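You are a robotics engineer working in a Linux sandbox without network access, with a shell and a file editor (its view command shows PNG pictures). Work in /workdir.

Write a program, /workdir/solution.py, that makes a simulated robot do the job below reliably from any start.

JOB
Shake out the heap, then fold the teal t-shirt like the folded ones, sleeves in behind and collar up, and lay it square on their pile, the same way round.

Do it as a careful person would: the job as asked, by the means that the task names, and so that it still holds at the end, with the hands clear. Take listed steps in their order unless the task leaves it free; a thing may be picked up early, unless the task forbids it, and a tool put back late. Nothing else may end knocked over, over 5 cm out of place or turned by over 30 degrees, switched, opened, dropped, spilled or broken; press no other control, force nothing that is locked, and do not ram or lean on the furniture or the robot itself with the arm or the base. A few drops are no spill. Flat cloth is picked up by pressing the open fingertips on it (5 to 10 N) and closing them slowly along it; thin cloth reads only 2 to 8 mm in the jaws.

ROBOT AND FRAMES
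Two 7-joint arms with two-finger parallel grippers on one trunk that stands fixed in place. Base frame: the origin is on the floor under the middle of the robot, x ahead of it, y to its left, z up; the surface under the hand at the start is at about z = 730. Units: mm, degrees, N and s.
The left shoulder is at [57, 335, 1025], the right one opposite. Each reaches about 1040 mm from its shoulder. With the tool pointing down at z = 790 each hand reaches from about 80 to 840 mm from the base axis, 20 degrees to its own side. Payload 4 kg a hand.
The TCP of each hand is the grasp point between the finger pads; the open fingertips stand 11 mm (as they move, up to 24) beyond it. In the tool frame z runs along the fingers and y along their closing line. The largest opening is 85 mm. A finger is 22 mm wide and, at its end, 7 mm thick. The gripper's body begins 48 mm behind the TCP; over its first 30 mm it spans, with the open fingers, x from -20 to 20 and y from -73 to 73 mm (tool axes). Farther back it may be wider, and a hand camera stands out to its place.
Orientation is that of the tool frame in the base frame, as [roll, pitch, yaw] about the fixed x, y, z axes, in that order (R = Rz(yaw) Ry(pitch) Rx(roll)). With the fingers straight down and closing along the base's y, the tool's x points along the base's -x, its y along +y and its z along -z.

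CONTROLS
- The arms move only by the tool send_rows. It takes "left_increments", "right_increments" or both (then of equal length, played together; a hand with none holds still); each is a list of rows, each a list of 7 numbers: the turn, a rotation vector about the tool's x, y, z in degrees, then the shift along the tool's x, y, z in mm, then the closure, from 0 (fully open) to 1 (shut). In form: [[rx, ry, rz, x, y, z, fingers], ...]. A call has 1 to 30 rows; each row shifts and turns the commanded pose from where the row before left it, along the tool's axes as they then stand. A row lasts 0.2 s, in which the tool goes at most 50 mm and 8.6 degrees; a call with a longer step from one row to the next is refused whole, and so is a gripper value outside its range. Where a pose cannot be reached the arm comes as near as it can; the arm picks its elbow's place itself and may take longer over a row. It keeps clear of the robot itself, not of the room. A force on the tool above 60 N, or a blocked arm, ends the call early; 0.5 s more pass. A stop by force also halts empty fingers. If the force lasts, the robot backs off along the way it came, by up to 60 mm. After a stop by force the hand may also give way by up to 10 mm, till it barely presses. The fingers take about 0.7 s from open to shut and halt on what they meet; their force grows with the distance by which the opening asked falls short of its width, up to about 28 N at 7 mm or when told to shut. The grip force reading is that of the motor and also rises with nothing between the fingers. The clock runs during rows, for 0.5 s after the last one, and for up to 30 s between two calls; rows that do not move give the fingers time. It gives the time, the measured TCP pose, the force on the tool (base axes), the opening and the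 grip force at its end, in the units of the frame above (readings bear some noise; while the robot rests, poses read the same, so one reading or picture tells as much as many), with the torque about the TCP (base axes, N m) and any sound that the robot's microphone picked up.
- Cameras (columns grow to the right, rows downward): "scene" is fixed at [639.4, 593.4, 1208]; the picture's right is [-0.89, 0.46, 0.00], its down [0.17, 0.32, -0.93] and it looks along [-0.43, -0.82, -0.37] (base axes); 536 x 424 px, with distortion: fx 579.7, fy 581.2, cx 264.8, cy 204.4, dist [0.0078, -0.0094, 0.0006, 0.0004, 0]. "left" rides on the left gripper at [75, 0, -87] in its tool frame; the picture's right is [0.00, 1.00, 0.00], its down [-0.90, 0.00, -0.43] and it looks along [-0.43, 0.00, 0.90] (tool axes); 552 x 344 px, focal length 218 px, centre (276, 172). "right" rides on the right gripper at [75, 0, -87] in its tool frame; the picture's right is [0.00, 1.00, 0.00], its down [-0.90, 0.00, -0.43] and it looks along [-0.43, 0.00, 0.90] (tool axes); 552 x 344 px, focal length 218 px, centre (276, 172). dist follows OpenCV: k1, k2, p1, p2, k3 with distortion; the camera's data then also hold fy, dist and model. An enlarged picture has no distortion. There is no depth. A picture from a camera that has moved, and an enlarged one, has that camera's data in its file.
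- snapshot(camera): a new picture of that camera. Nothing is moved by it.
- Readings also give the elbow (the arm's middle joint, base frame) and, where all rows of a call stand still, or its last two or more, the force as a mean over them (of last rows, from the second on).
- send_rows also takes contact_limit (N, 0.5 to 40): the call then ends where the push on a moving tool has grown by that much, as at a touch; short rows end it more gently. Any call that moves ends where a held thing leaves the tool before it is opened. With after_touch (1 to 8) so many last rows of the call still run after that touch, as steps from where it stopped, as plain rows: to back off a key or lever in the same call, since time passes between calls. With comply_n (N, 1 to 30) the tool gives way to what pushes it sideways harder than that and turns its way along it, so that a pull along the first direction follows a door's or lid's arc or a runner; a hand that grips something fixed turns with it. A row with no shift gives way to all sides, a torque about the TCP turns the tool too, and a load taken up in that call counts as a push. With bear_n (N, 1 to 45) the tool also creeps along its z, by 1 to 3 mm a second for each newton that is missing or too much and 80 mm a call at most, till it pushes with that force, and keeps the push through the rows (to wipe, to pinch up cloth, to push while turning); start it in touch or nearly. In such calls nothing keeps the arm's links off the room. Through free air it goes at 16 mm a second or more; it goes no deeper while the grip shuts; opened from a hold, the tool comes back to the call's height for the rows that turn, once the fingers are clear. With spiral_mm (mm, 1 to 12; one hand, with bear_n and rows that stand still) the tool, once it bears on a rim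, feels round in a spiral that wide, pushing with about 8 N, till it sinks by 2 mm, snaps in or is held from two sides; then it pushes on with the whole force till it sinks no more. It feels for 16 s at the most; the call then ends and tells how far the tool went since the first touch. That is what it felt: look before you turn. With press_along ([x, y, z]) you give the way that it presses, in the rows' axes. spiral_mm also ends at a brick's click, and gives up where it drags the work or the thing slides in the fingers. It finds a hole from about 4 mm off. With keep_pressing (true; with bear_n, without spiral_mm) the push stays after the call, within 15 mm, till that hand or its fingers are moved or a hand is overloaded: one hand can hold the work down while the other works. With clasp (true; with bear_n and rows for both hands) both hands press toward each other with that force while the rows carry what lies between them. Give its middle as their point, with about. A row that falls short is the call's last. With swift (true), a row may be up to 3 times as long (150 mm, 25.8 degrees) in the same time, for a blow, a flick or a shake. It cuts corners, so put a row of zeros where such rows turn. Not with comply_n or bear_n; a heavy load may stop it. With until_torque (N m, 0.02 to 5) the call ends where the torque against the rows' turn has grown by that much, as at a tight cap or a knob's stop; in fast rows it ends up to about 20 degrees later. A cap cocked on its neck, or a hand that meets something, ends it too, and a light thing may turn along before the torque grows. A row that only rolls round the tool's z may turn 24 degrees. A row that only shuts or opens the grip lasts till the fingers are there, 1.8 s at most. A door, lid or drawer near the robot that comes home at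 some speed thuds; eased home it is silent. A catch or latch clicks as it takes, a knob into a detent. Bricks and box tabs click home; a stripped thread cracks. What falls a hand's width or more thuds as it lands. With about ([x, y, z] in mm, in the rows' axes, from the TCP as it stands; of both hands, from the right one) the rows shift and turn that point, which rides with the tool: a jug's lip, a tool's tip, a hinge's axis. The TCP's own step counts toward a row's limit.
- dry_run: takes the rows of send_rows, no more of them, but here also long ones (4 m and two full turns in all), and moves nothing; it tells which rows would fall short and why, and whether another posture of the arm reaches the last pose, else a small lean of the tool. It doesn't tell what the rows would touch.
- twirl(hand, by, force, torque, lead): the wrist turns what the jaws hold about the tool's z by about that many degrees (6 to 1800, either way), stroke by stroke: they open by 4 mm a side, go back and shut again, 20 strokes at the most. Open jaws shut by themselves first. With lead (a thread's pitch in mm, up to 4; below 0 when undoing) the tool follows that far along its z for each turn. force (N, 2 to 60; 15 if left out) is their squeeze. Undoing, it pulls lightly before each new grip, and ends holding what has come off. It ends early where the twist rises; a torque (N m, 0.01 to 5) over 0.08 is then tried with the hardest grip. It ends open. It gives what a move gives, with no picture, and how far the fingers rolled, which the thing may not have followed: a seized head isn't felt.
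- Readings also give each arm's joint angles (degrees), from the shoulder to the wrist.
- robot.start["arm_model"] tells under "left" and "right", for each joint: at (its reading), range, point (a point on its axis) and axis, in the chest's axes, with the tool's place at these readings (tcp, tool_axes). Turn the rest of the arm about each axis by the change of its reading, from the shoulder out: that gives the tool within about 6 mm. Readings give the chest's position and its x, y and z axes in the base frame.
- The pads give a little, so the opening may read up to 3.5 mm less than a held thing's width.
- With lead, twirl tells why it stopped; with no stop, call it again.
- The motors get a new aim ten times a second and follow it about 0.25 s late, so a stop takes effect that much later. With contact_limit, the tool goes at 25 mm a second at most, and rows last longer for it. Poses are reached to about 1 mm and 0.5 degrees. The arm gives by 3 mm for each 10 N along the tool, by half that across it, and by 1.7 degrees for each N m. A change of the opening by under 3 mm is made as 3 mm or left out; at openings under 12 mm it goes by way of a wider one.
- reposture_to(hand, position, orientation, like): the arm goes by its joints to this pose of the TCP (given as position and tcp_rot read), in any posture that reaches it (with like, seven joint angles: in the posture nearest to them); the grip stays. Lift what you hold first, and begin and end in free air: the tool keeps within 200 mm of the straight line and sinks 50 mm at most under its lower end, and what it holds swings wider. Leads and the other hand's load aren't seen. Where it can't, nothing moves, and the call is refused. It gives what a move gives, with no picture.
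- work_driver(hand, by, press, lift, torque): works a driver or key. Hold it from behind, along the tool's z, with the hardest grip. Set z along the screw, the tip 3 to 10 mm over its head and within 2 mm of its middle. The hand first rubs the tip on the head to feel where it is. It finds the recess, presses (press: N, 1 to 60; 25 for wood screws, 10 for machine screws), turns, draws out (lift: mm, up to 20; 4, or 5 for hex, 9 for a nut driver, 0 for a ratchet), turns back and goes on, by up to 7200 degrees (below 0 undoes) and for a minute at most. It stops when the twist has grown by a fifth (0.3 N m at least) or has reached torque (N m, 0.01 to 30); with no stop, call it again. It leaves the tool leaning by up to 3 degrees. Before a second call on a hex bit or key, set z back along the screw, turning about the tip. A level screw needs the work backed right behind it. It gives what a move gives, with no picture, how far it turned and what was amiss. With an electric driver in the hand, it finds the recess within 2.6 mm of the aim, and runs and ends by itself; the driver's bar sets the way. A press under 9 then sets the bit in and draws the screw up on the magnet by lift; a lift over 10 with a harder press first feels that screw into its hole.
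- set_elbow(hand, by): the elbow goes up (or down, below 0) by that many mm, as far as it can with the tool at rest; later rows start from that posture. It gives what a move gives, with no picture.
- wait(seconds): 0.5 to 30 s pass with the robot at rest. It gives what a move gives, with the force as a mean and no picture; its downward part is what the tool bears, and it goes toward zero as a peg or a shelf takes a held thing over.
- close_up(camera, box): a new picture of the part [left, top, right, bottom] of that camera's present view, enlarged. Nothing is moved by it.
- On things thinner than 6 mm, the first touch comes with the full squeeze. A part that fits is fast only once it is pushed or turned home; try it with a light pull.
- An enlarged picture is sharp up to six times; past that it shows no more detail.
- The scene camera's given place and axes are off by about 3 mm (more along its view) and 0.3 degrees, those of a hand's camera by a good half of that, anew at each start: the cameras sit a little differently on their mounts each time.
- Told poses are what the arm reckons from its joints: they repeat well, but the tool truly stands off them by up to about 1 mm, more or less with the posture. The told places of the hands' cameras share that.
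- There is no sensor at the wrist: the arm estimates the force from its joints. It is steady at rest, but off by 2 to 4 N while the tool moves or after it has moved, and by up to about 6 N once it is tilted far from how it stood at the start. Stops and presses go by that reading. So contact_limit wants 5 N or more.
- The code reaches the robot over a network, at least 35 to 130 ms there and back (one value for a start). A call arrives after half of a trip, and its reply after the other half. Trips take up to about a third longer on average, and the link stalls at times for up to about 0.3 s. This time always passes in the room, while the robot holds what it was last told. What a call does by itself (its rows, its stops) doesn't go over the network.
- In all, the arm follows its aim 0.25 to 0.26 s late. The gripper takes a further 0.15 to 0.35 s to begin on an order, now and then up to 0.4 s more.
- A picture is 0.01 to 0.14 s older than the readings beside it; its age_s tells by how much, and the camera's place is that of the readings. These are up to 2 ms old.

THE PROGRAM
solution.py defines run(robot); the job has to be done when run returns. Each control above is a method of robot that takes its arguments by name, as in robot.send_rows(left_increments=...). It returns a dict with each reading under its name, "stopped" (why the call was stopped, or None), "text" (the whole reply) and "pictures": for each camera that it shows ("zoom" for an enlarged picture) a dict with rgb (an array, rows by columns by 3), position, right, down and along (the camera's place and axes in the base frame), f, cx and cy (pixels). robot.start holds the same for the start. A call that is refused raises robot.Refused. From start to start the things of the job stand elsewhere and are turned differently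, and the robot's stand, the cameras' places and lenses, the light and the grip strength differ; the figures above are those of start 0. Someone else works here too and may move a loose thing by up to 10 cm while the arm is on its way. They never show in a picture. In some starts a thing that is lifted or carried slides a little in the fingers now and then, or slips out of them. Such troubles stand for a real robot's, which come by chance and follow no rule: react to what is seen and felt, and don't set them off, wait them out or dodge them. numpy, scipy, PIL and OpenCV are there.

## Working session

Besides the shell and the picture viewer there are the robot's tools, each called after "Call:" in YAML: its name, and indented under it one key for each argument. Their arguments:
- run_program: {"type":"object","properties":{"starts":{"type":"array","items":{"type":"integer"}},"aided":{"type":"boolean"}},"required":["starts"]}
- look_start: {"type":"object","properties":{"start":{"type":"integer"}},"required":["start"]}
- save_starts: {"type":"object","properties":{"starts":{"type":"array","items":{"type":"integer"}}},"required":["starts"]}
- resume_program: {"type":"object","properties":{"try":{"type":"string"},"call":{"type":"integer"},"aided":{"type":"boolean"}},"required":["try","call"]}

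Start 0 reads:
clock: 0.0
left_position: [416.7, 195.4, 1111.0]
left_tcp_rot: [180.0, 0.1, -179.9]
left_wrist_force: [0.0, 0.0, 0.0]
left_ft_torque: [0.0, 0.0, 0.0]
left_grip_width: 85.1
left_finger_force: 0.1
left_joint angles: [-30.5, 25.3, -79.0, 82.9, 24.9, 91.8, 133.4]
left_elbow: [204.0, 427.8, 1407.9]
right_position: [481.6, -253.2, 1061.2]
right_tcp_rot: [180.0, 0.2, 179.8]
right_wrist_force: [0.0, 0.0, 0.0]
right_ft_torque: [0.0, 0.0, 0.0]
right_grip_width: 85.1
right_finger_force: 0.1
right_joint angles: [-28.9, 27.4, -62.1, 82.9, 24.3, 83.9, 146.9]
right_elbow: [220.8, -429.1, 1401.0]
chest position: [0.1, -0.1, 1024.8]
chest axes: [[1.0, 0.0004, 0.0], [-0.0004, 1.0, 0.0], [0.0, 0.0, 1.0]]
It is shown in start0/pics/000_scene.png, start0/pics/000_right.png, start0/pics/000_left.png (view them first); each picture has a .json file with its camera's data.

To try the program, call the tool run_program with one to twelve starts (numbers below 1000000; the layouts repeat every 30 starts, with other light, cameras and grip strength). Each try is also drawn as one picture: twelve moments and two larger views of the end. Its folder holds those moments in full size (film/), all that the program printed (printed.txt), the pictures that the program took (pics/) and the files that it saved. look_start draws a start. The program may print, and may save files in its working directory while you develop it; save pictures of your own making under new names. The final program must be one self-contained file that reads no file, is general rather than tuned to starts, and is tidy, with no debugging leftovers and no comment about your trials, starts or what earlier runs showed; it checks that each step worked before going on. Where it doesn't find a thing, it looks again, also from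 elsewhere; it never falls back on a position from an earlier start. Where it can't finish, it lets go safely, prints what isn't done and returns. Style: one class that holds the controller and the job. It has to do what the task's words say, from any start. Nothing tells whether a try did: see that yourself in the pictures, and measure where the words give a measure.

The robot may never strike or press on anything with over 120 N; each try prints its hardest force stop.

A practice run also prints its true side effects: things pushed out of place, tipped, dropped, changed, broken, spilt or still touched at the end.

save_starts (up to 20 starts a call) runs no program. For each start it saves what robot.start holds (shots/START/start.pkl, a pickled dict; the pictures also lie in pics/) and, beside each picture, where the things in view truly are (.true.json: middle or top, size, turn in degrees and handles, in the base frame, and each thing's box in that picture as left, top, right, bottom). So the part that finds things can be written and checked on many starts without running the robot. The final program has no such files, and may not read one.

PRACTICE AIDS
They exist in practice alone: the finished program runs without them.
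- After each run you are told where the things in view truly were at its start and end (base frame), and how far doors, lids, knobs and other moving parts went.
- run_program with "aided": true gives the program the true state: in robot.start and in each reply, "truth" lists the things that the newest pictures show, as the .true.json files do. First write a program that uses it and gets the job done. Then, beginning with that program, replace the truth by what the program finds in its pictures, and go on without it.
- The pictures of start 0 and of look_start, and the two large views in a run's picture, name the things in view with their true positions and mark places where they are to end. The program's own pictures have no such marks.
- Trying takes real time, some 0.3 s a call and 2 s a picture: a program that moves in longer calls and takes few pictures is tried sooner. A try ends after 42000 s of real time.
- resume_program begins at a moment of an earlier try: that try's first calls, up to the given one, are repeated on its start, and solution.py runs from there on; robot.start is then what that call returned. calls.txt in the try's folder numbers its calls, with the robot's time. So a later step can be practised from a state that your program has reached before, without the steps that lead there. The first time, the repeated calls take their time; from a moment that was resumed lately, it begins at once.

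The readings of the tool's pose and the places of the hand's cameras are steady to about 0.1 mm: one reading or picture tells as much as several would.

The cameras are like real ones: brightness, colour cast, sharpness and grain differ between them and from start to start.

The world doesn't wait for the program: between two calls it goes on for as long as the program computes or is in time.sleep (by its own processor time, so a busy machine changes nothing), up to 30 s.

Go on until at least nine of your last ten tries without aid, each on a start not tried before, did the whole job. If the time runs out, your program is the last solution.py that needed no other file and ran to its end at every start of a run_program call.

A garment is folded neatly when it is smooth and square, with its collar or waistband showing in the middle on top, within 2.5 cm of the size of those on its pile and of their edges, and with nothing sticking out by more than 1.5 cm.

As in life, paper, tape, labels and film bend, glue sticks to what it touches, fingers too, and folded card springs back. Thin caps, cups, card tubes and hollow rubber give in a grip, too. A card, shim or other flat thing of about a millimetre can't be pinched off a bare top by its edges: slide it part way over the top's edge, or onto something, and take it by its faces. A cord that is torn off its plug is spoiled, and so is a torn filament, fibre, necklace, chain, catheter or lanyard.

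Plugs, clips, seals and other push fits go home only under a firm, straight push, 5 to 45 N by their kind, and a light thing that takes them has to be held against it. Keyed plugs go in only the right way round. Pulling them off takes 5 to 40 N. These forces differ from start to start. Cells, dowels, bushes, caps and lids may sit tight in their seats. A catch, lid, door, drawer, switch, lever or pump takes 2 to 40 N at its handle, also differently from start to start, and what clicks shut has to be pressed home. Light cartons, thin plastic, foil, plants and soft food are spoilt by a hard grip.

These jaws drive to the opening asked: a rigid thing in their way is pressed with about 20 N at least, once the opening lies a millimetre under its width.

```bash
cd /workdir; ls -laR . | head -50; cat start0/pics/*.json; nproc; free -g; python3 -c "import numpy, scipy, cv2, PIL; print(numpy.__version__, scipy.__version__, cv2.__version__, PIL.__version__)"; pip list 2>/dev/null
```

```text
.:
total 16
drwxr-xr-x  4 agent agent 4096 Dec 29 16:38 .
drwxr-xr-x 22 root  root  4096 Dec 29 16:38 ..
drwxr-xr-x  2 agent agent 4096 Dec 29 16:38 pics
drwxr-xr-x  3 agent agent 4096 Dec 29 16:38 start0

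./pics:
total 8
drwxr-xr-x 2 agent agent 4096 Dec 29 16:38 .
drwxr-xr-x 4 agent agent 4096 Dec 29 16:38 ..

./start0:
total 12
drwxr-xr-x 3 agent agent 4096 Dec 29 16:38 .
drwxr-xr-x 4 agent agent 4096 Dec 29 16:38 ..
drwxr-xr-x 2 agent agent 4096 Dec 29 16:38 pics

./start0/pics:
total 740
drwxr-xr-x 2 agent agent   4096 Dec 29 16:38 .
drwxr-xr-x 3 agent agent   4096 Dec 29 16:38 ..
-rw-r--r-- 1 agent agent    189 Jan  1  1970 000_left.json
-rw-r--r-- 1 agent agent 248583 Jan  1  1970 000_left.png
-rw-r--r-- 1 agent agent    195 Jan  1  1970 000_right.json
-rw-r--r-- 1 agent agent 230797 Jan  1  1970 000_right.png
-rw-r--r-- 1 agent agent    273 Jan  1  1970 000_scene.json
-rw-r--r-- 1 agent agent 250837 Jan  1  1970 000_scene.png
{"position": [341.5, 195.6, 1198.6], "right": [0.0001, 1.0, 0.0008], "down": [0.9028, -0.0004, 0.43], "along": [0.43, 0.0007, -0.9028], "f": 217.5, "cx": 276.0, "cy": 172.0, "age_s": 0.043}{"position": [406.3, -253.5, 1148.3], "right": [0.0041, 1.0, 0.0001], "down": [0.9021, -0.0037, 0.4317], "along": [0.4317, -0.0017, -0.9021], "f": 217.5, "cx": 276.0, "cy": 172.0, "age_s": 0.047}{"position": [639.4, 593.4, 1208.0], "right": [-0.8859, 0.4639, 0.0], "down": [0.1699, 0.3245, -0.9305], "along": [-0.4317, -0.8243, -0.3663], "f": 579.7, "cx": 264.8, "cy": 204.4, "fy": 581.2, "dist": [0.0078, -0.0094, 0.0006, 0.0004, 0], "model": "radial", "age_s": 0.02}2
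               total        used        free      shared  buff/cache   available
Mem:               3           0           3           0           0           3
Swap:              0           0           0
2.3.5 1.16.1 4.12.0 12.3.0
```

View /workdir/start0/pics/000_scene.png

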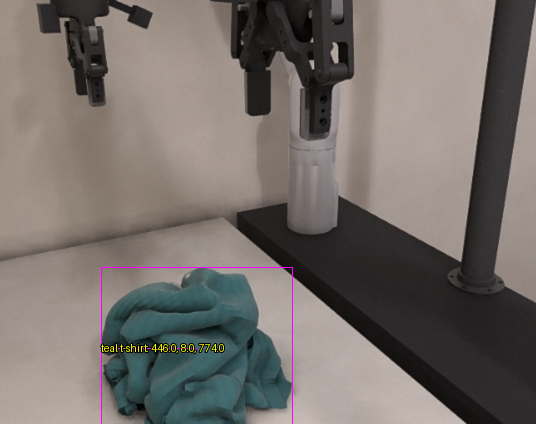

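View /workdir/start0/pics/000_right.png

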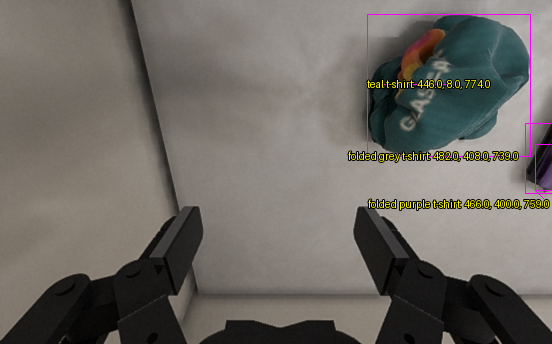

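View /workdir/start0/pics/000_left.png

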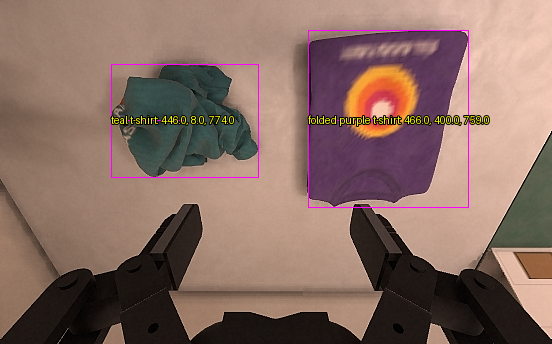

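Call:
save_starts:
  starts: [0,1,2,3,4,5,6,7,8,9,10,11,12,13,14,15,16,17,18,19]

```text
shots/0: start.pkl, pics/000_scene.true.json, pics/000_right.true.json, pics/000_left.true.json
shots/1: start.pkl, pics/000_scene.true.json, pics/000_right.true.json, pics/000_left.true.json
shots/2: start.pkl, pics/000_scene.true.json, pics/000_right.true.json, pics/000_left.true.json
shots/3: start.pkl, pics/000_scene.true.json, pics/000_right.true.json, pics/000_left.true.json
shots/4: start.pkl, pics/000_scene.true.json, pics/000_right.true.json, pics/000_left.true.json
shots/5: start.pkl, pics/000_scene.true.json, pics/000_right.true.json, pics/000_left.true.json
shots/6: start.pkl, pics/000_scene.true.json, pics/000_right.true.json, pics/000_left.true.json
shots/7: start.pkl, pics/000_scene.true.json, pics/000_right.true.json, pics/000_left.true.json
shots/8: start.pkl, pics/000_scene.true.json, pics/000_right.true.json, pics/000_left.true.json
shots/9: start.pkl, pics/000_scene.true.json, pics/000_right.true.json, pics/000_left.true.json
shots/10: start.pkl, pics/000_scene.true.json, pics/000_right.true.json, pics/000_left.true.json
shots/11: start.pkl, pics/000_scene.true.json, pics/000_right.true.json, pics/000_left.true.json
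shots/12: start.pkl, pics/000_scene.true.json, pics/000_right.true.json, pics/000_left.true.json
shots/13: start.pkl, pics/000_scene.true.json, pics/000_right.true.json, pics/000_left.true.json
shots/14: start.pkl, pics/000_scene.true.json, pics/000_right.true.json, pics/000_left.true.json
shots/15: start.pkl, pics/000_scene.true.json, pics/000_right.true.json, pics/000_left.true.json
shots/16: start.pkl, pics/000_scene.true.json, pics/000_right.true.json, pics/000_left.true.json
shots/17: start.pkl, pics/000_scene.true.json, pics/000_right.true.json, pics/000_left.true.json
shots/18: start.pkl, pics/000_scene.true.json, pics/000_right.true.json, pics/000_left.true.json
shots/19: start.pkl, pics/000_scene.true.json, pics/000_right.true.json, pics/000_left.true.json
```

Call:
look_start:
  start: 1

```text
clock: 0.0
left_position: [488.5, 237.4, 1027.0]
left_tcp_rot: [180.0, 0.0, -180.0]
left_wrist_force: [0.0, 0.0, 0.0]
left_ft_torque: [0.0, 0.0, 0.0]
left_grip_width: 85.2
left_finger_force: 0.0
left_joint angles: [-14.3, 23.5, -39.0, 86.0, 15.0, 75.8, 154.0]
left_elbow: [217.9, 377.0, 1412.1]
right_position: [428.1, -164.9, 1117.4]
right_tcp_rot: [180.0, -0.1, 180.0]
right_wrist_force: [0.0, 0.0, 0.0]
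right_ft_torque: [0.0, 0.0, 0.0]
right_grip_width: 85.2
right_finger_force: 0.0
right_joint angles: [-4.4, 16.0, -39.2, 78.3, 9.9, 89.3, 146.2]
right_elbow: [171.1, -344.9, 1429.9]
chest position: [-0.1, -0.0, 1024.9]
chest axes: [[1.0, 0.0, 0.0], [0.0, 1.0, 0.0], [0.0, 0.0, 1.0]]
pictures: runs/002_start1/pics/000_scene.png, runs/002_start1/pics/000_right.png, runs/002_start1/pics/000_left.png
```

Call:
save_starts:
  starts: [20,21,22,23,24,25,26,27,28,29]

```text
shots/20: start.pkl, pics/000_scene.true.json, pics/000_right.true.json, pics/000_left.true.json
shots/21: start.pkl, pics/000_scene.true.json, pics/000_right.true.json, pics/000_left.true.json
shots/22: start.pkl, pics/000_scene.true.json, pics/000_right.true.json, pics/000_left.true.json
shots/23: start.pkl, pics/000_scene.true.json, pics/000_right.true.json, pics/000_left.true.json
shots/24: start.pkl, pics/000_scene.true.json, pics/000_right.true.json, pics/000_left.true.json
shots/25: start.pkl, pics/000_scene.true.json, pics/000_right.true.json, pics/000_left.true.json
shots/26: start.pkl, pics/000_scene.true.json, pics/000_right.true.json, pics/000_left.true.json
shots/27: start.pkl, pics/000_scene.true.json, pics/000_right.true.json, pics/000_left.true.json
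shots/28: start.pkl, pics/000_scene.true.json, pics/000_right.true.json, pics/000_left.true.json
shots/29: start.pkl, pics/000_scene.true.json, pics/000_right.true.json, pics/000_left.true.json
```

```bash
cd /workdir; mkdir -p tmp; cat > tmp/mont.py <<'E'
import pickle, numpy as np, cv2, json
for cam in ['left','right','scene']:
    ims=[]
    for i in range(30):
        s=pickle.load(open(f'shots/{i}/start.pkl','rb'))
        im=cv2.resize(s['pictures'][cam]['rgb'][:,:,::-1],(368,230),interpolation=cv2.INTER_AREA).copy()
        cv2.putText(im,str(i),(5,20),0,0.7,(0,255,255),2)
        ims.append(im)
    cv2.imwrite(f'tmp/m_{cam}.png',np.vstack([np.hstack(ims[r*5:r*5+5]) for r in range(6)]))
for i in range(30):
    s=pickle.load(open(f'shots/{i}/start.pkl','rb'))
    d={}
    for c in ['left','right','scene']:
        for t in json.load(open(f'shots/{i}/pics/000_{c}.true.json'))['things']: d[t['name']]=t
    print(i,s['chest position'],s['pictures']['scene']['position'],s['pictures']['scene']['along'],s['pictures']['scene']['f'],s['pictures']['left']['f'])
    for n,t in d.items(): print('    ',n,t.get('centre'),t.get('size'),t.get('yaw'),t.get('foot_top_z'),t.get('top_z'))
E
python3 tmp/mont.py
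```

```text
0 [0.1, -0.1, 1024.8] [ 639.4  593.4 1208. ] [-0.4317 -0.8243 -0.3663] 579.7 217.5
     teal t-shirt [446.0, 8.0, 774.0] None None None 874.0
     folded purple t-shirt [466.0, 400.0, 759.0] [286.0, 372.0, 20.0] -86.0 [750.0, 769.0] None
     folded grey t-shirt [482.0, 408.0, 739.0] [286.0, 372.0, 20.0] -89.0 [726.0, 752.0] None
1 [-0.1, -0.0, 1024.9] [ 331.5  730.1 1160. ] [ 0.0463 -0.9639 -0.2621] 579.7 217.5
     teal t-shirt [430.0, 28.0, 784.0] None None None 896.0
     folded purple t-shirt [446.0, 415.0, 759.0] [286.0, 372.0, 20.0] -86.0 [750.0, 769.0] None
     folded grey t-shirt [461.0, 424.0, 739.0] [286.0, 372.0, 20.0] -88.0 [726.0, 752.0] None
2 [-0.1, -0.1, 1024.7] [ 820.3  708.8 1088.6] [-0.5467 -0.8198 -0.1704] 579.7 217.5
     teal t-shirt [430.0, 53.0, 774.0] None None None 874.0
     folded purple t-shirt [512.0, 457.0, 759.0] [286.0, 372.0, 20.0] -95.0 [750.0, 769.0] None
     folded grey t-shirt [529.0, 454.0, 739.0] [286.0, 372.0, 20.0] -97.0 [726.0, 752.0] None
3 [-0.0, 0.0, 1024.8] [  58.6  678.6 1139.9] [ 0.3974 -0.89   -0.2236] 579.7 217.5
     teal t-shirt [446.0, 32.0, 784.0] None None None 896.0
     folded purple t-shirt [389.0, 443.0, 759.0] [286.0, 372.0, 20.0] -89.0 [750.0, 769.0] None
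     folded grey t-shirt [406.0, 448.0, 739.0] [286.0, 372.0, 20.0] -91.0 [726.0, 752.0] None
4 [-0.0, 0.0, 1024.9] [  59.2  638.7 1065.7] [ 0.4726 -0.869  -0.1466] 579.7 217.5
     teal t-shirt [446.0, 8.0, 774.0] None None None 874.0
     folded purple t-shirt [419.0, 481.0, 759.0] [286.0, 372.0, 20.0] -91.0 [750.0, 769.0] None
     folded grey t-shirt [436.0, 483.0, 739.0] [286.0, 372.0, 20.0] -93.0 [726.0, 752.0] None
5 [0.1, 0.1, 1024.8] [  89.5  677.5 1146.6] [ 0.3541 -0.8999 -0.2547] 579.7 217.5
     teal t-shirt [430.0, 53.0, 774.0] None None None 874.0
     folded purple t-shirt [476.0, 394.0, 759.0] [286.0, 372.0, 20.0] -108.0 [750.0, 769.0] None
     folded grey t-shirt [490.0, 403.0, 739.0] [286.0, 372.0, 20.0] -111.0 [726.0, 752.0] None
6 [-0.0, -0.1, 1024.9] [ 236.4  678.1 1228.1] [ 0.1282 -0.9253 -0.357 ] 579.7 217.5
     teal t-shirt [430.0, 29.0, 784.0] None None None 896.0
     folded purple t-shirt [457.0, 441.0, 759.0] [286.0, 372.0, 20.0] -76.0 [750.0, 769.0] None
7 [0.2, -0.0, 1024.6] [ 699.7  610.8 1245.7] [-0.4596 -0.7969 -0.3921] 579.7 217.5
     teal t-shirt [430.0, 28.0, 784.0] None None None 896.0
     folded purple t-shirt [463.0, 459.0, 759.0] [286.0, 372.0, 20.0] -103.0 [750.0, 769.0] None
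     folded grey t-shirt [478.0, 464.0, 739.0] [286.0, 372.0, 20.0] -106.0 [726.0, 752.0] None
8 [-0.2, 0.1, 1024.9] [ 850.4  821.8 1349.8] [-0.4753 -0.7883 -0.3908] 579.7 217.5
     teal t-shirt [446.0, 32.0, 784.0] None None None 896.0
     folded purple t-shirt [425.0, 383.0, 759.0] [286.0, 372.0, 20.0] -85.0 [750.0, 769.0] None
     folded grey t-shirt [440.0, 393.0, 739.0] [286.0, 372.0, 20.0] -87.0 [726.0, 752.0] None
9 [-0.0, 0.2, 1024.9] [ 814.5  423.7 1211.8] [-0.6624 -0.6373 -0.3938] 579.7 217.5
     teal t-shirt [446.0, 32.0, 784.0] None None None 896.0
10 [0.1, -0.1, 1024.8] [ 701.1  638.7 1078.6] [-0.4719 -0.8642 -0.1746] 579.7 217.5
     teal t-shirt [446.0, 7.0, 774.0] None None None 874.0
     folded purple t-shirt [474.0, 523.0, 759.0] [286.0, 372.0, 20.0] -68.0 [750.0, 769.0] None
     folded grey t-shirt [483.0, 527.0, 739.0] [286.0, 372.0, 20.0] -70.0 [726.0, 752.0] None
11 [-0.1, 0.0, 1024.8] [ 756.7  477.6 1173.8] [-0.5859 -0.7363 -0.3384] 579.7 217.5
     teal t-shirt [446.0, 32.0, 784.0] None None None 896.0
     folded purple t-shirt [459.0, 427.0, 759.0] [286.0, 372.0, 20.0] -89.0 [750.0, 769.0] None
     folded grey t-shirt [476.0, 432.0, 739.0] [286.0, 372.0, 20.0] -91.0 [726.0, 752.0] None
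12 [-0.1, -0.0, 1024.9] [ 757.8  568.9 1087.8] [-0.555  -0.8085 -0.1959] 579.7 217.5
     teal t-shirt [446.0, 8.0, 774.0] None None None 874.0
     folded purple t-shirt [477.0, 464.0, 759.0] [286.0, 372.0, 20.0] -93.0 [750.0, 769.0] None
13 [-0.1, -0.0, 1024.6] [ 180.4  734.7 1154.1] [ 0.268  -0.9324 -0.2425] 579.7 217.5
     teal t-shirt [430.0, 29.0, 784.0] None None None 896.0
     folded purple t-shirt [432.0, 460.0, 759.0] [286.0, 372.0, 20.0] -83.0 [750.0, 769.0] None
     folded grey t-shirt [447.0, 473.0, 739.0] [286.0, 372.0, 20.0] -86.0 [726.0, 752.0] None
14 [0.2, -0.1, 1024.8] [ 196.   731.3 1102.7] [ 0.2503 -0.9478 -0.1977] 579.7 217.5
     teal t-shirt [430.0, 53.0, 774.0] None None None 874.0
     folded purple t-shirt [507.0, 475.0, 759.0] [286.0, 372.0, 20.0] -70.0 [750.0, 769.0] None
     folded grey t-shirt [517.0, 480.0, 739.0] [286.0, 372.0, 20.0] -72.0 [726.0, 752.0] None
15 [-0.1, -0.1, 1024.8] [ 850.6  526.3 1166.3] [-0.6645 -0.6892 -0.2889] 579.7 217.5
     teal t-shirt [430.0, 28.0, 784.0] None None None 896.0
     folded purple t-shirt [494.0, 388.0, 759.0] [286.0, 372.0, 20.0] -88.0 [750.0, 769.0] None
     folded grey t-shirt [511.0, 393.0, 739.0] [286.0, 372.0, 20.0] -91.0 [726.0, 752.0] None
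16 [-0.0, 0.0, 1024.7] [ 723.7  567.1 1196.5] [-0.5164 -0.7759 -0.3623] 579.7 217.5
     teal t-shirt [430.0, 53.0, 774.0] None None None 874.0
     folded purple t-shirt [430.0, 422.0, 759.0] [286.0, 372.0, 20.0] -82.0 [750.0, 769.0] None
     folded grey t-shirt [444.0, 436.0, 739.0] [286.0, 372.0, 20.0] -85.0 [726.0, 752.0] None
17 [0.0, 0.1, 1024.8] [ 329.4  743.6 1203.9] [ 0.0422 -0.944  -0.3272] 579.7 217.5
     teal t-shirt [430.0, 53.0, 774.0] None None None 874.0
     folded purple t-shirt [458.0, 455.0, 759.0] [286.0, 372.0, 20.0] -75.0 [750.0, 769.0] None
     folded grey t-shirt [469.0, 465.0, 739.0] [286.0, 372.0, 20.0] -77.0 [726.0, 752.0] None
18 [-0.1, -0.1, 1024.8] [ 725.3  625.7 1164.6] [-0.4987 -0.8136 -0.2991] 579.7 217.5
     teal t-shirt [430.0, 53.0, 774.0] None None None 874.0
     folded purple t-shirt [506.0, 417.0, 759.0] [286.0, 372.0, 20.0] -70.0 [750.0, 769.0] None
     folded grey t-shirt [517.0, 423.0, 739.0] [286.0, 372.0, 20.0] -73.0 [726.0, 752.0] None
19 [-0.1, 0.0, 1024.8] [ 794.1  467.2 1187. ] [-0.622  -0.7004 -0.3502] 579.7 217.5
     teal t-shirt [446.0, 32.0, 784.0] None None None 896.0
     folded purple t-shirt [406.0, 495.0, 759.0] [286.0, 372.0, 20.0] -86.0 [750.0, 769.0] None
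20 [0.2, 0.2, 1024.9] [ 874.2 -371.9 1200.1] [-0.6979  0.6243 -0.351 ] 579.7 217.5
     teal t-shirt [430.0, 29.0, 784.0] None None None 896.0
     folded purple t-shirt [516.0, 516.0, 759.0] [286.0, 372.0, 20.0] -70.0 [750.0, 769.0] None
     folded grey t-shirt [526.0, 521.0, 739.0] [286.0, 372.0, 20.0] -73.0 [726.0, 752.0] None
21 [-0.1, -0.0, 1024.9] [ 236.2  703.5 1061.1] [ 0.2101 -0.9682 -0.1357] 579.7 217.5
     teal t-shirt [446.0, 32.0, 784.0] None None None 896.0
     folded purple t-shirt [462.0, 501.0, 759.0] [286.0, 372.0, 20.0] -96.0 [750.0, 769.0] None
     folded grey t-shirt [478.0, 499.0, 739.0] [286.0, 372.0, 20.0] -99.0 [726.0, 752.0] None
22 [-0.1, 0.0, 1024.8] [ 733.   549.1 1160.5] [-0.538  -0.7877 -0.3002] 579.7 217.5
     teal t-shirt [430.0, 28.0, 784.0] None None None 896.0
     folded purple t-shirt [475.0, 404.0, 759.0] [286.0, 372.0, 20.0] -102.0 [750.0, 769.0] None
     folded grey t-shirt [490.0, 408.0, 739.0] [286.0, 372.0, 20.0] -105.0 [726.0, 752.0] None
23 [0.0, -0.0, 1024.9] [ 758.3  558.  1115.8] [-0.561  -0.7932 -0.2369] 579.7 217.5
     teal t-shirt [446.0, 7.0, 774.0] None None None 874.0
     folded purple t-shirt [457.0, 446.0, 759.0] [286.0, 372.0, 20.0] -101.0 [750.0, 769.0] None
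     folded grey t-shirt [472.0, 449.0, 739.0] [286.0, 372.0, 20.0] -104.0 [726.0, 752.0] None
24 [-0.0, 0.2, 1024.8] [ 263.1  645.9 1189.6] [ 0.1745 -0.9305 -0.3221] 579.7 217.5
     teal t-shirt [446.0, 7.0, 774.0] None None None 874.0
     folded purple t-shirt [469.0, 419.0, 759.0] [286.0, 372.0, 20.0] -104.0 [750.0, 769.0] None
     folded grey t-shirt [484.0, 424.0, 739.0] [286.0, 372.0, 20.0] -106.0 [726.0, 752.0] None
25 [0.1, 0.1, 1024.7] [ 327.3  720.3 1096.3] [ 0.0688 -0.9797 -0.1882] 579.7 217.5
     teal t-shirt [446.0, 8.0, 774.0] None None None 874.0
     folded purple t-shirt [513.0, 521.0, 759.0] [286.0, 372.0, 20.0] -98.0 [750.0, 769.0] None
     folded grey t-shirt [529.0, 521.0, 739.0] [286.0, 372.0, 20.0] -101.0 [726.0, 752.0] None
26 [0.1, 0.0, 1024.8] [ 340.8  699.5 1233.8] [ 0.0344 -0.9185 -0.394 ] 579.7 217.5
     teal t-shirt [430.0, 29.0, 784.0] None None None 896.0
     folded purple t-shirt [474.0, 443.0, 759.0] [286.0, 372.0, 20.0] -105.0 [750.0, 769.0] None
     folded grey t-shirt [488.0, 450.0, 739.0] [286.0, 372.0, 20.0] -108.0 [726.0, 752.0] None
27 [0.1, 0.0, 1024.9] [ 720.2  627.2 1256.3] [-0.4445 -0.8051 -0.3926] 579.7 217.5
     teal t-shirt [430.0, 29.0, 784.0] None None None 896.0
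     folded purple t-shirt [491.0, 498.0, 759.0] [286.0, 372.0, 20.0] -91.0 [750.0, 769.0] None
     folded grey t-shirt [507.0, 499.0, 739.0] [286.0, 372.0, 20.0] -94.0 [726.0, 752.0] None
28 [0.0, -0.0, 1024.8] [ 289.   779.9 1154.5] [ 0.0965 -0.9577 -0.2713] 579.7 217.5
     teal t-shirt [430.0, 29.0, 784.0] None None None 896.0
     folded purple t-shirt [464.0, 526.0, 759.0] [286.0, 372.0, 20.0] -80.0 [750.0, 769.0] None
     folded grey t-shirt [478.0, 542.0, 739.0] [286.0, 372.0, 20.0] -83.0 [726.0, 752.0] None
29 [0.1, 0.0, 1024.8] [ 871.6 -367.1 1105. ] [-0.7096  0.6676 -0.2253] 579.7 217.5
     teal t-shirt [446.0, 32.0, 784.0] None None None 896.0
     folded purple t-shirt [474.0, 487.0, 759.0] [286.0, 372.0, 20.0] -73.0 [750.0, 769.0] None
     folded grey t-shirt [485.0, 496.0, 739.0] [286.0, 372.0, 20.0] -76.0 [726.0, 752.0] None
```

View /workdir/tmp/m_left.png

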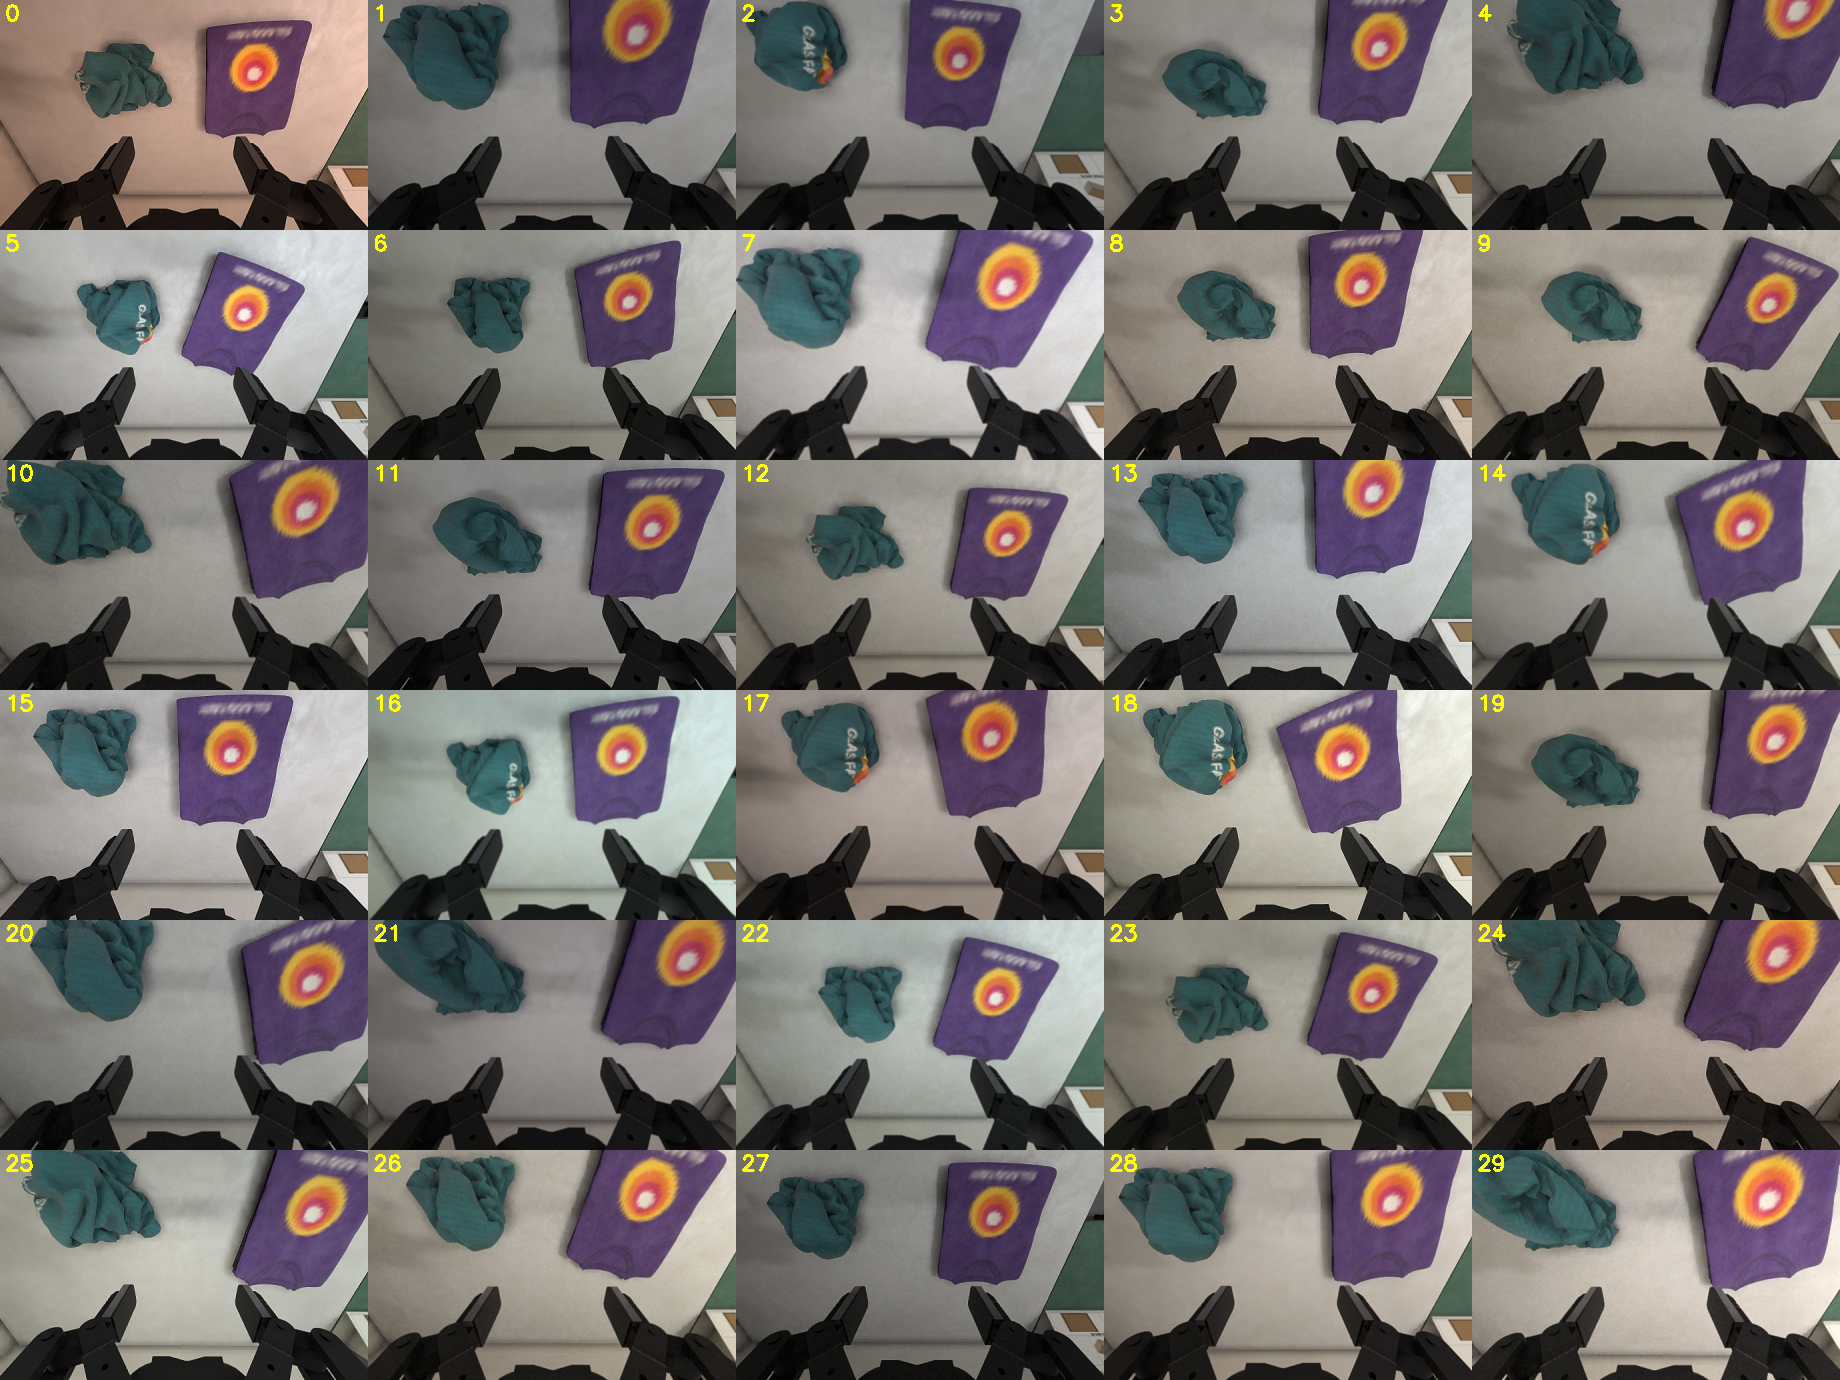

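View /workdir/tmp/m_right.png

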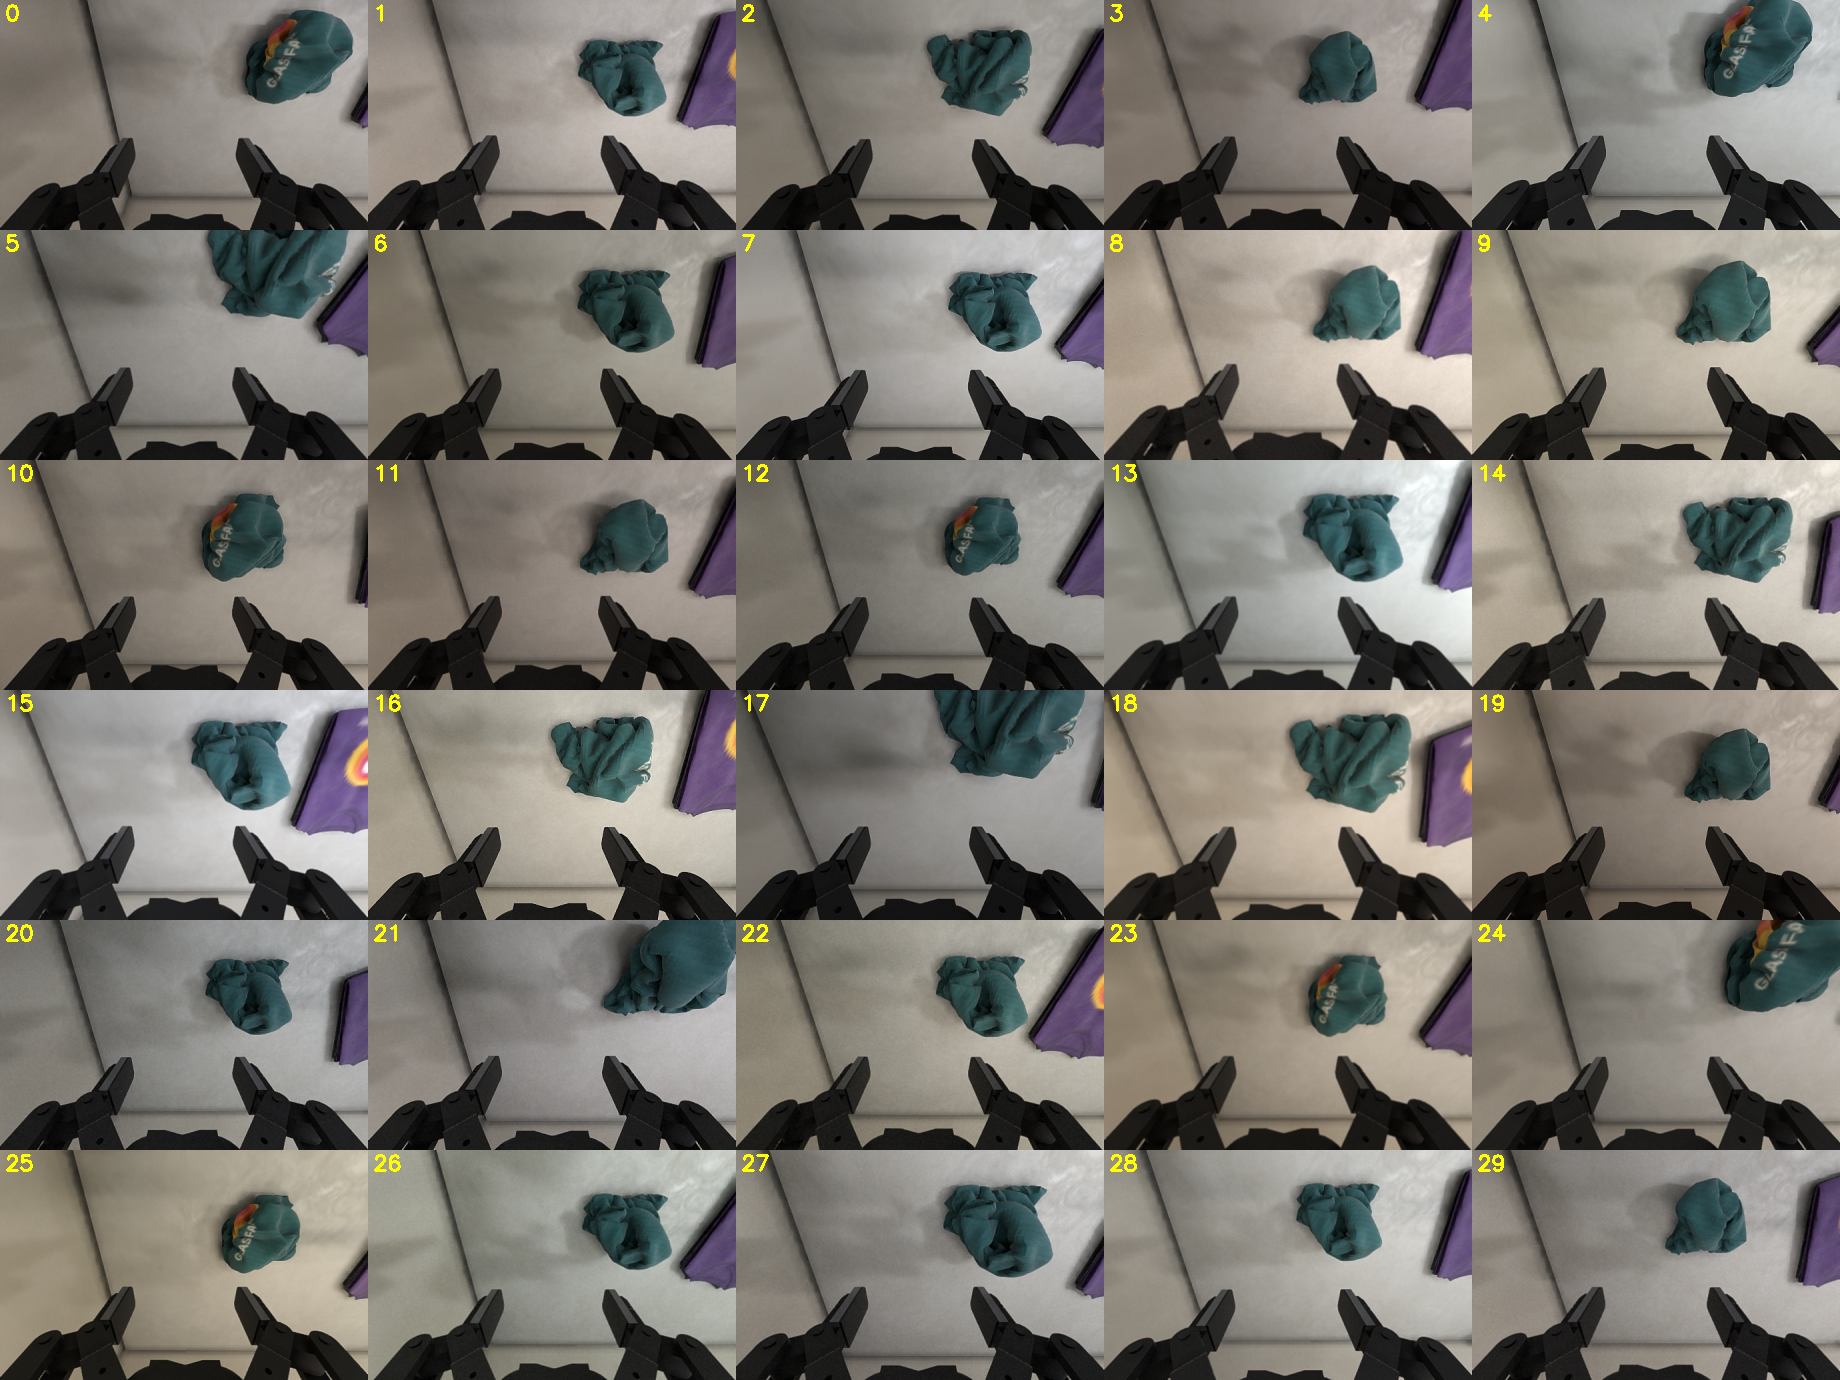

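View /workdir/tmp/m_scene.png

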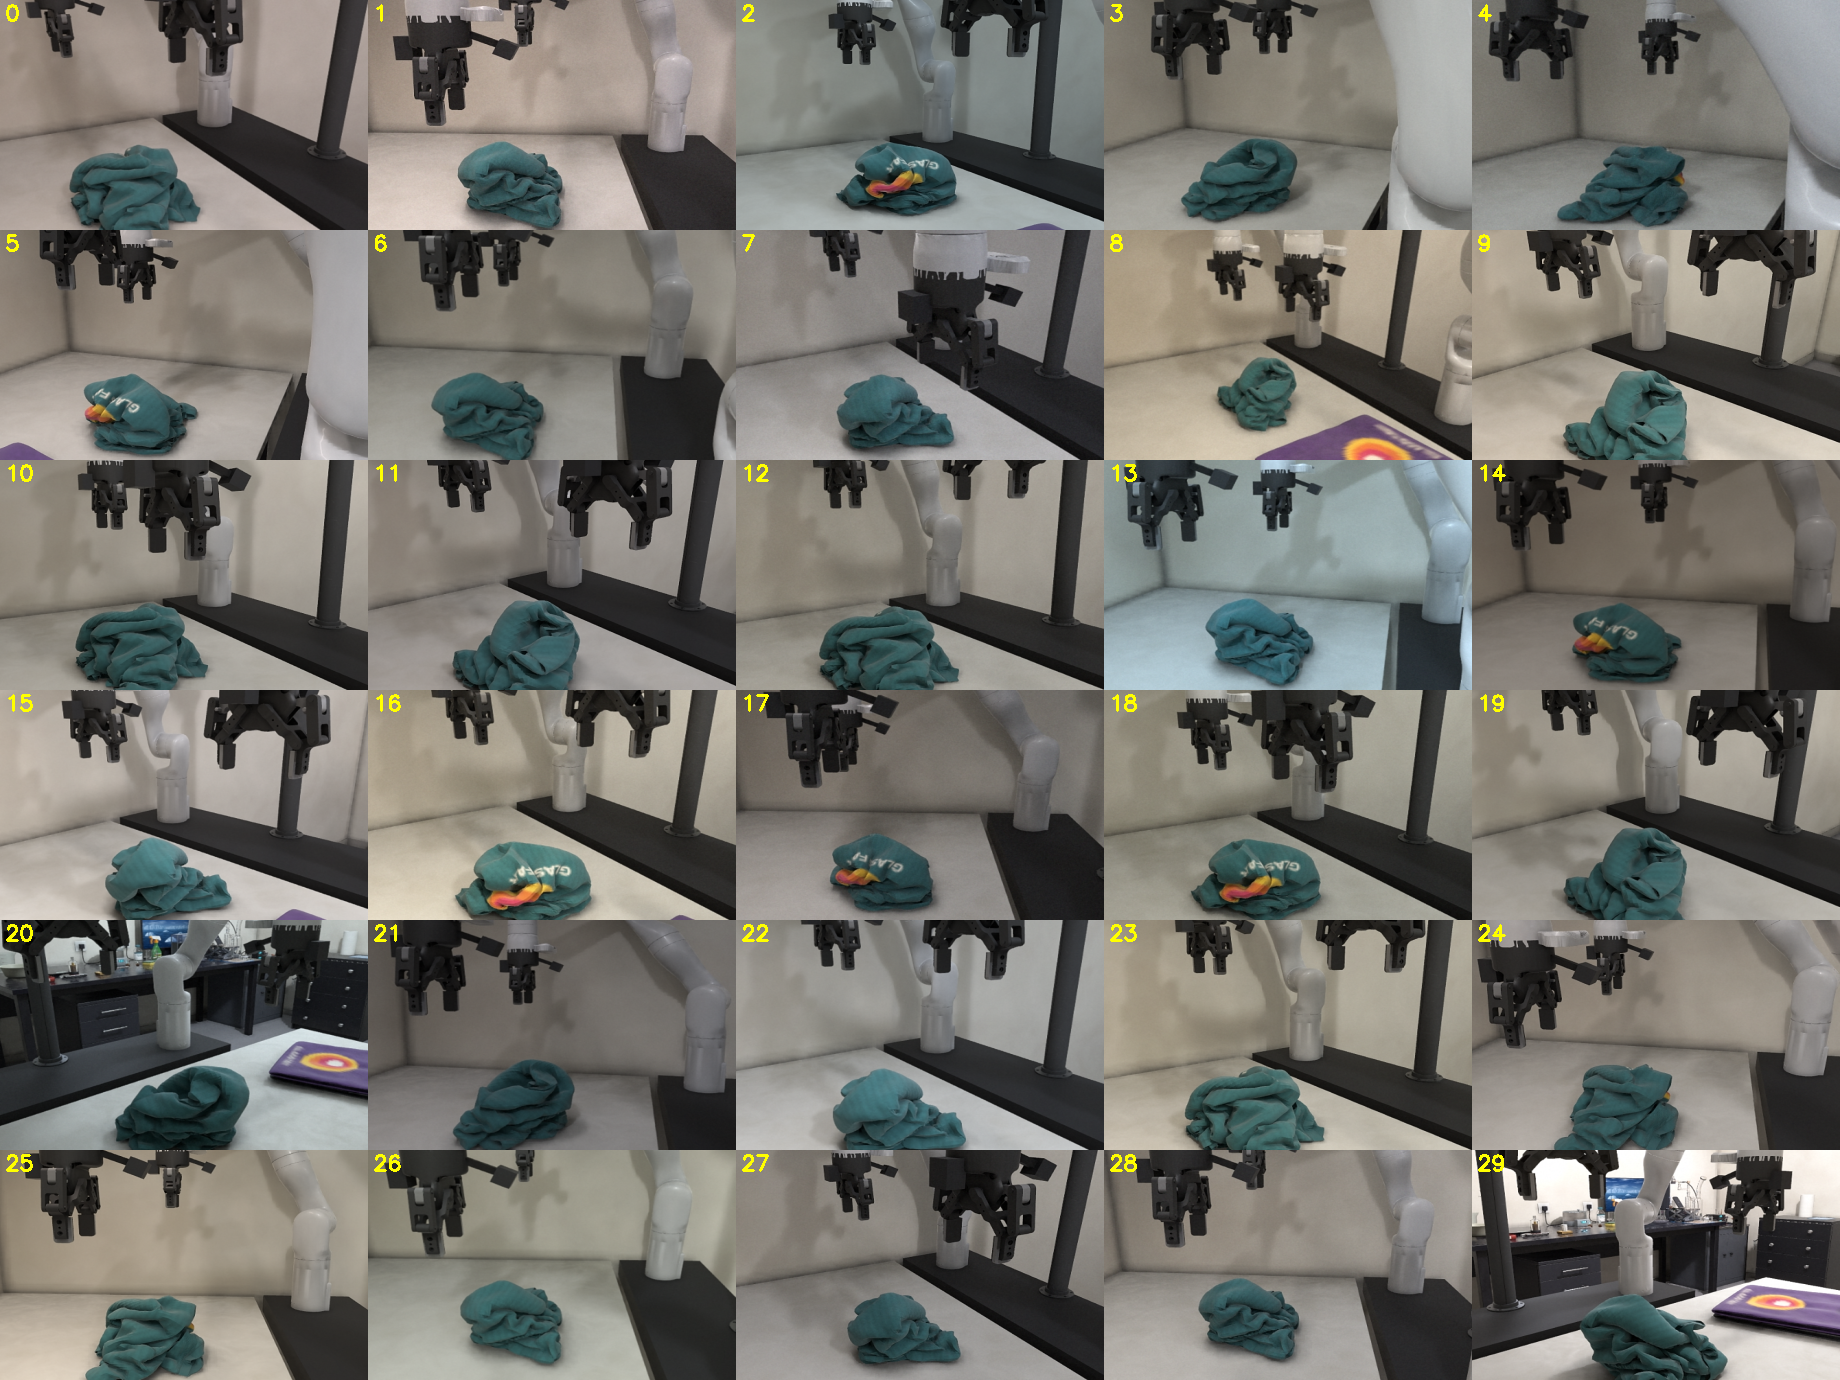

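```bash
cd /workdir; cat > base.py <<'E'
import time
import numpy as np
import cv2
from scipy.spatial.transform import Rotation as Rot

DOWN = np.diag([-1.0, 1.0, -1.0])
HANDS = ("left", "right")


def down(yaw=0.0, pitch=0.0, roll=0.0):
    return Rot.from_euler("xyz", [roll, pitch, yaw], degrees=True).as_matrix() @ DOWN


class Base:
    def __init__(self, robot):
        self.robot = robot
        self.last = robot.start
        self.grip = {h: 0.0 if robot.start[h + "_grip_width"] > 40 else 1.0 for h in HANDS}
        self.t0 = time.time()

    def pos(self, h):
        return np.array(self.last[h + "_position"], float)

    def rot(self, h):
        return Rot.from_euler("xyz", self.last[h + "_tcp_rot"], degrees=True).as_matrix()

    def log(self, *a):
        r = self.last
        print(f"[{time.time()-self.t0:6.1f} c{r['clock']:6.1f}]", *a, "|", *[
            f"{h[0]} {r[h+'_position']} {r[h+'_tcp_rot']} F{r[h+'_wrist_force']} w{r[h+'_grip_width']} g{r[h+'_finger_force']}" for h in HANDS], r.get('stopped'))

    def rows(self, h, poses):
        p, R = self.pos(h), self.rot(h)
        out = []
        for q, S, g in poses:
            out.append([*Rot.from_matrix(R.T @ S).as_rotvec(degrees=True), *(R.T @ (q - p)), g])
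            p, R = q, S
        return [[float(v) for v in r] for r in out]

    def move(self, step=45.0, turn=8.0, hold=0, n=None, kw={}, **goal):
        need = 1
        tg = {}
        for h, g in goal.items():
            p = self.pos(h) if g[0] is None else np.array(g[0], float)
            R = self.rot(h) if len(g) < 2 or g[1] is None else g[1]
            gr = self.grip[h] if len(g) < 3 else g[2]
            rv = Rot.from_matrix(self.rot(h).T @ R).as_rotvec()
            need = max(need, np.linalg.norm(p - self.pos(h)) / step, np.degrees(np.linalg.norm(rv)) / turn)
            tg[h] = (p, rv, gr)
        n = max(n or 1, int(np.ceil(need)))
        rows = {}
        for h, (p, rv, gr) in tg.items():
            p0, R0, g0 = self.pos(h), self.rot(h), self.grip[h]
            ts = [(i + 1) / n for i in range(n)] + [1.0] * hold
            rows[h] = self.rows(h, [(p0 + t * (p - p0), R0 @ Rot.from_rotvec(t * rv).as_matrix(), g0 + t * (gr - g0)) for t in ts])
            self.grip[h] = gr
        for i in range(0, n + hold, 30):
            self.last = self.robot.send_rows(**{h + "_increments": r[i:i + 30] for h, r in rows.items()}, **kw)
            if self.last["stopped"]:
                break
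        self.log("move")
        return self.last
E
cat > mk.sh <<'E'
#!/bin/bash
cat base.py $1 > solution.py
E
chmod +x mk.sh
cat > e1.py <<'E'

def run(robot):
    b = Base(robot)
    print(robot.start.get('truth'))
    r=b.move(left=([400, 300, 1350], down(0, 15)), right=([400, -200, 1350], down(0, 15)))
    print(r['text']); print(r.keys(), r['pictures'].keys()); print(r.get('truth'))
    for h in HANDS:
        r=robot.snapshot(camera=h); b.log('snap')
    print(r['text']); print(r.keys(), r['pictures'].keys())
    r=robot.close_up(camera='left', box=[138, 40, 414, 212]); b.log('close')
    print(r['text']); print({k:(v if k!='rgb' else v.shape) for k,v in r['pictures']['zoom'].items()})
    r=robot.close_up(camera='left', box=[0, 0, 552, 344]); b.log('close')
    print(r['text']); print({k:(v if k!='rgb' else v.shape) for k,v in r['pictures']['zoom'].items()})
    b.move(left=([470, 400, 1050], down(0, 25)), right=([446, -150, 1100], down(0)))
    robot.snapshot(camera='left')
    b.move(left=([400, 400, 1300], down(0)), right=([446, 0, 950], down(0)))
    b.move(right=([446, 0, 800], down(0)), step=30)
    robot.snapshot(camera='right')
    b.move(right=(None, None, 1.0), n=5, hold=2)
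    b.move(right=([446, -100, 1500], down(0)))
    b.move(left=([446, 450, 1150], down(0, 0, -65)))
    for c in ('left','right','scene'):
        r=robot.snapshot(camera=c); b.log('snap'); print(r.get('truth'))
    b.last=robot.wait(seconds=5); b.log('wait')
E
./mk.sh e1.py
```

```text
(no output)
```

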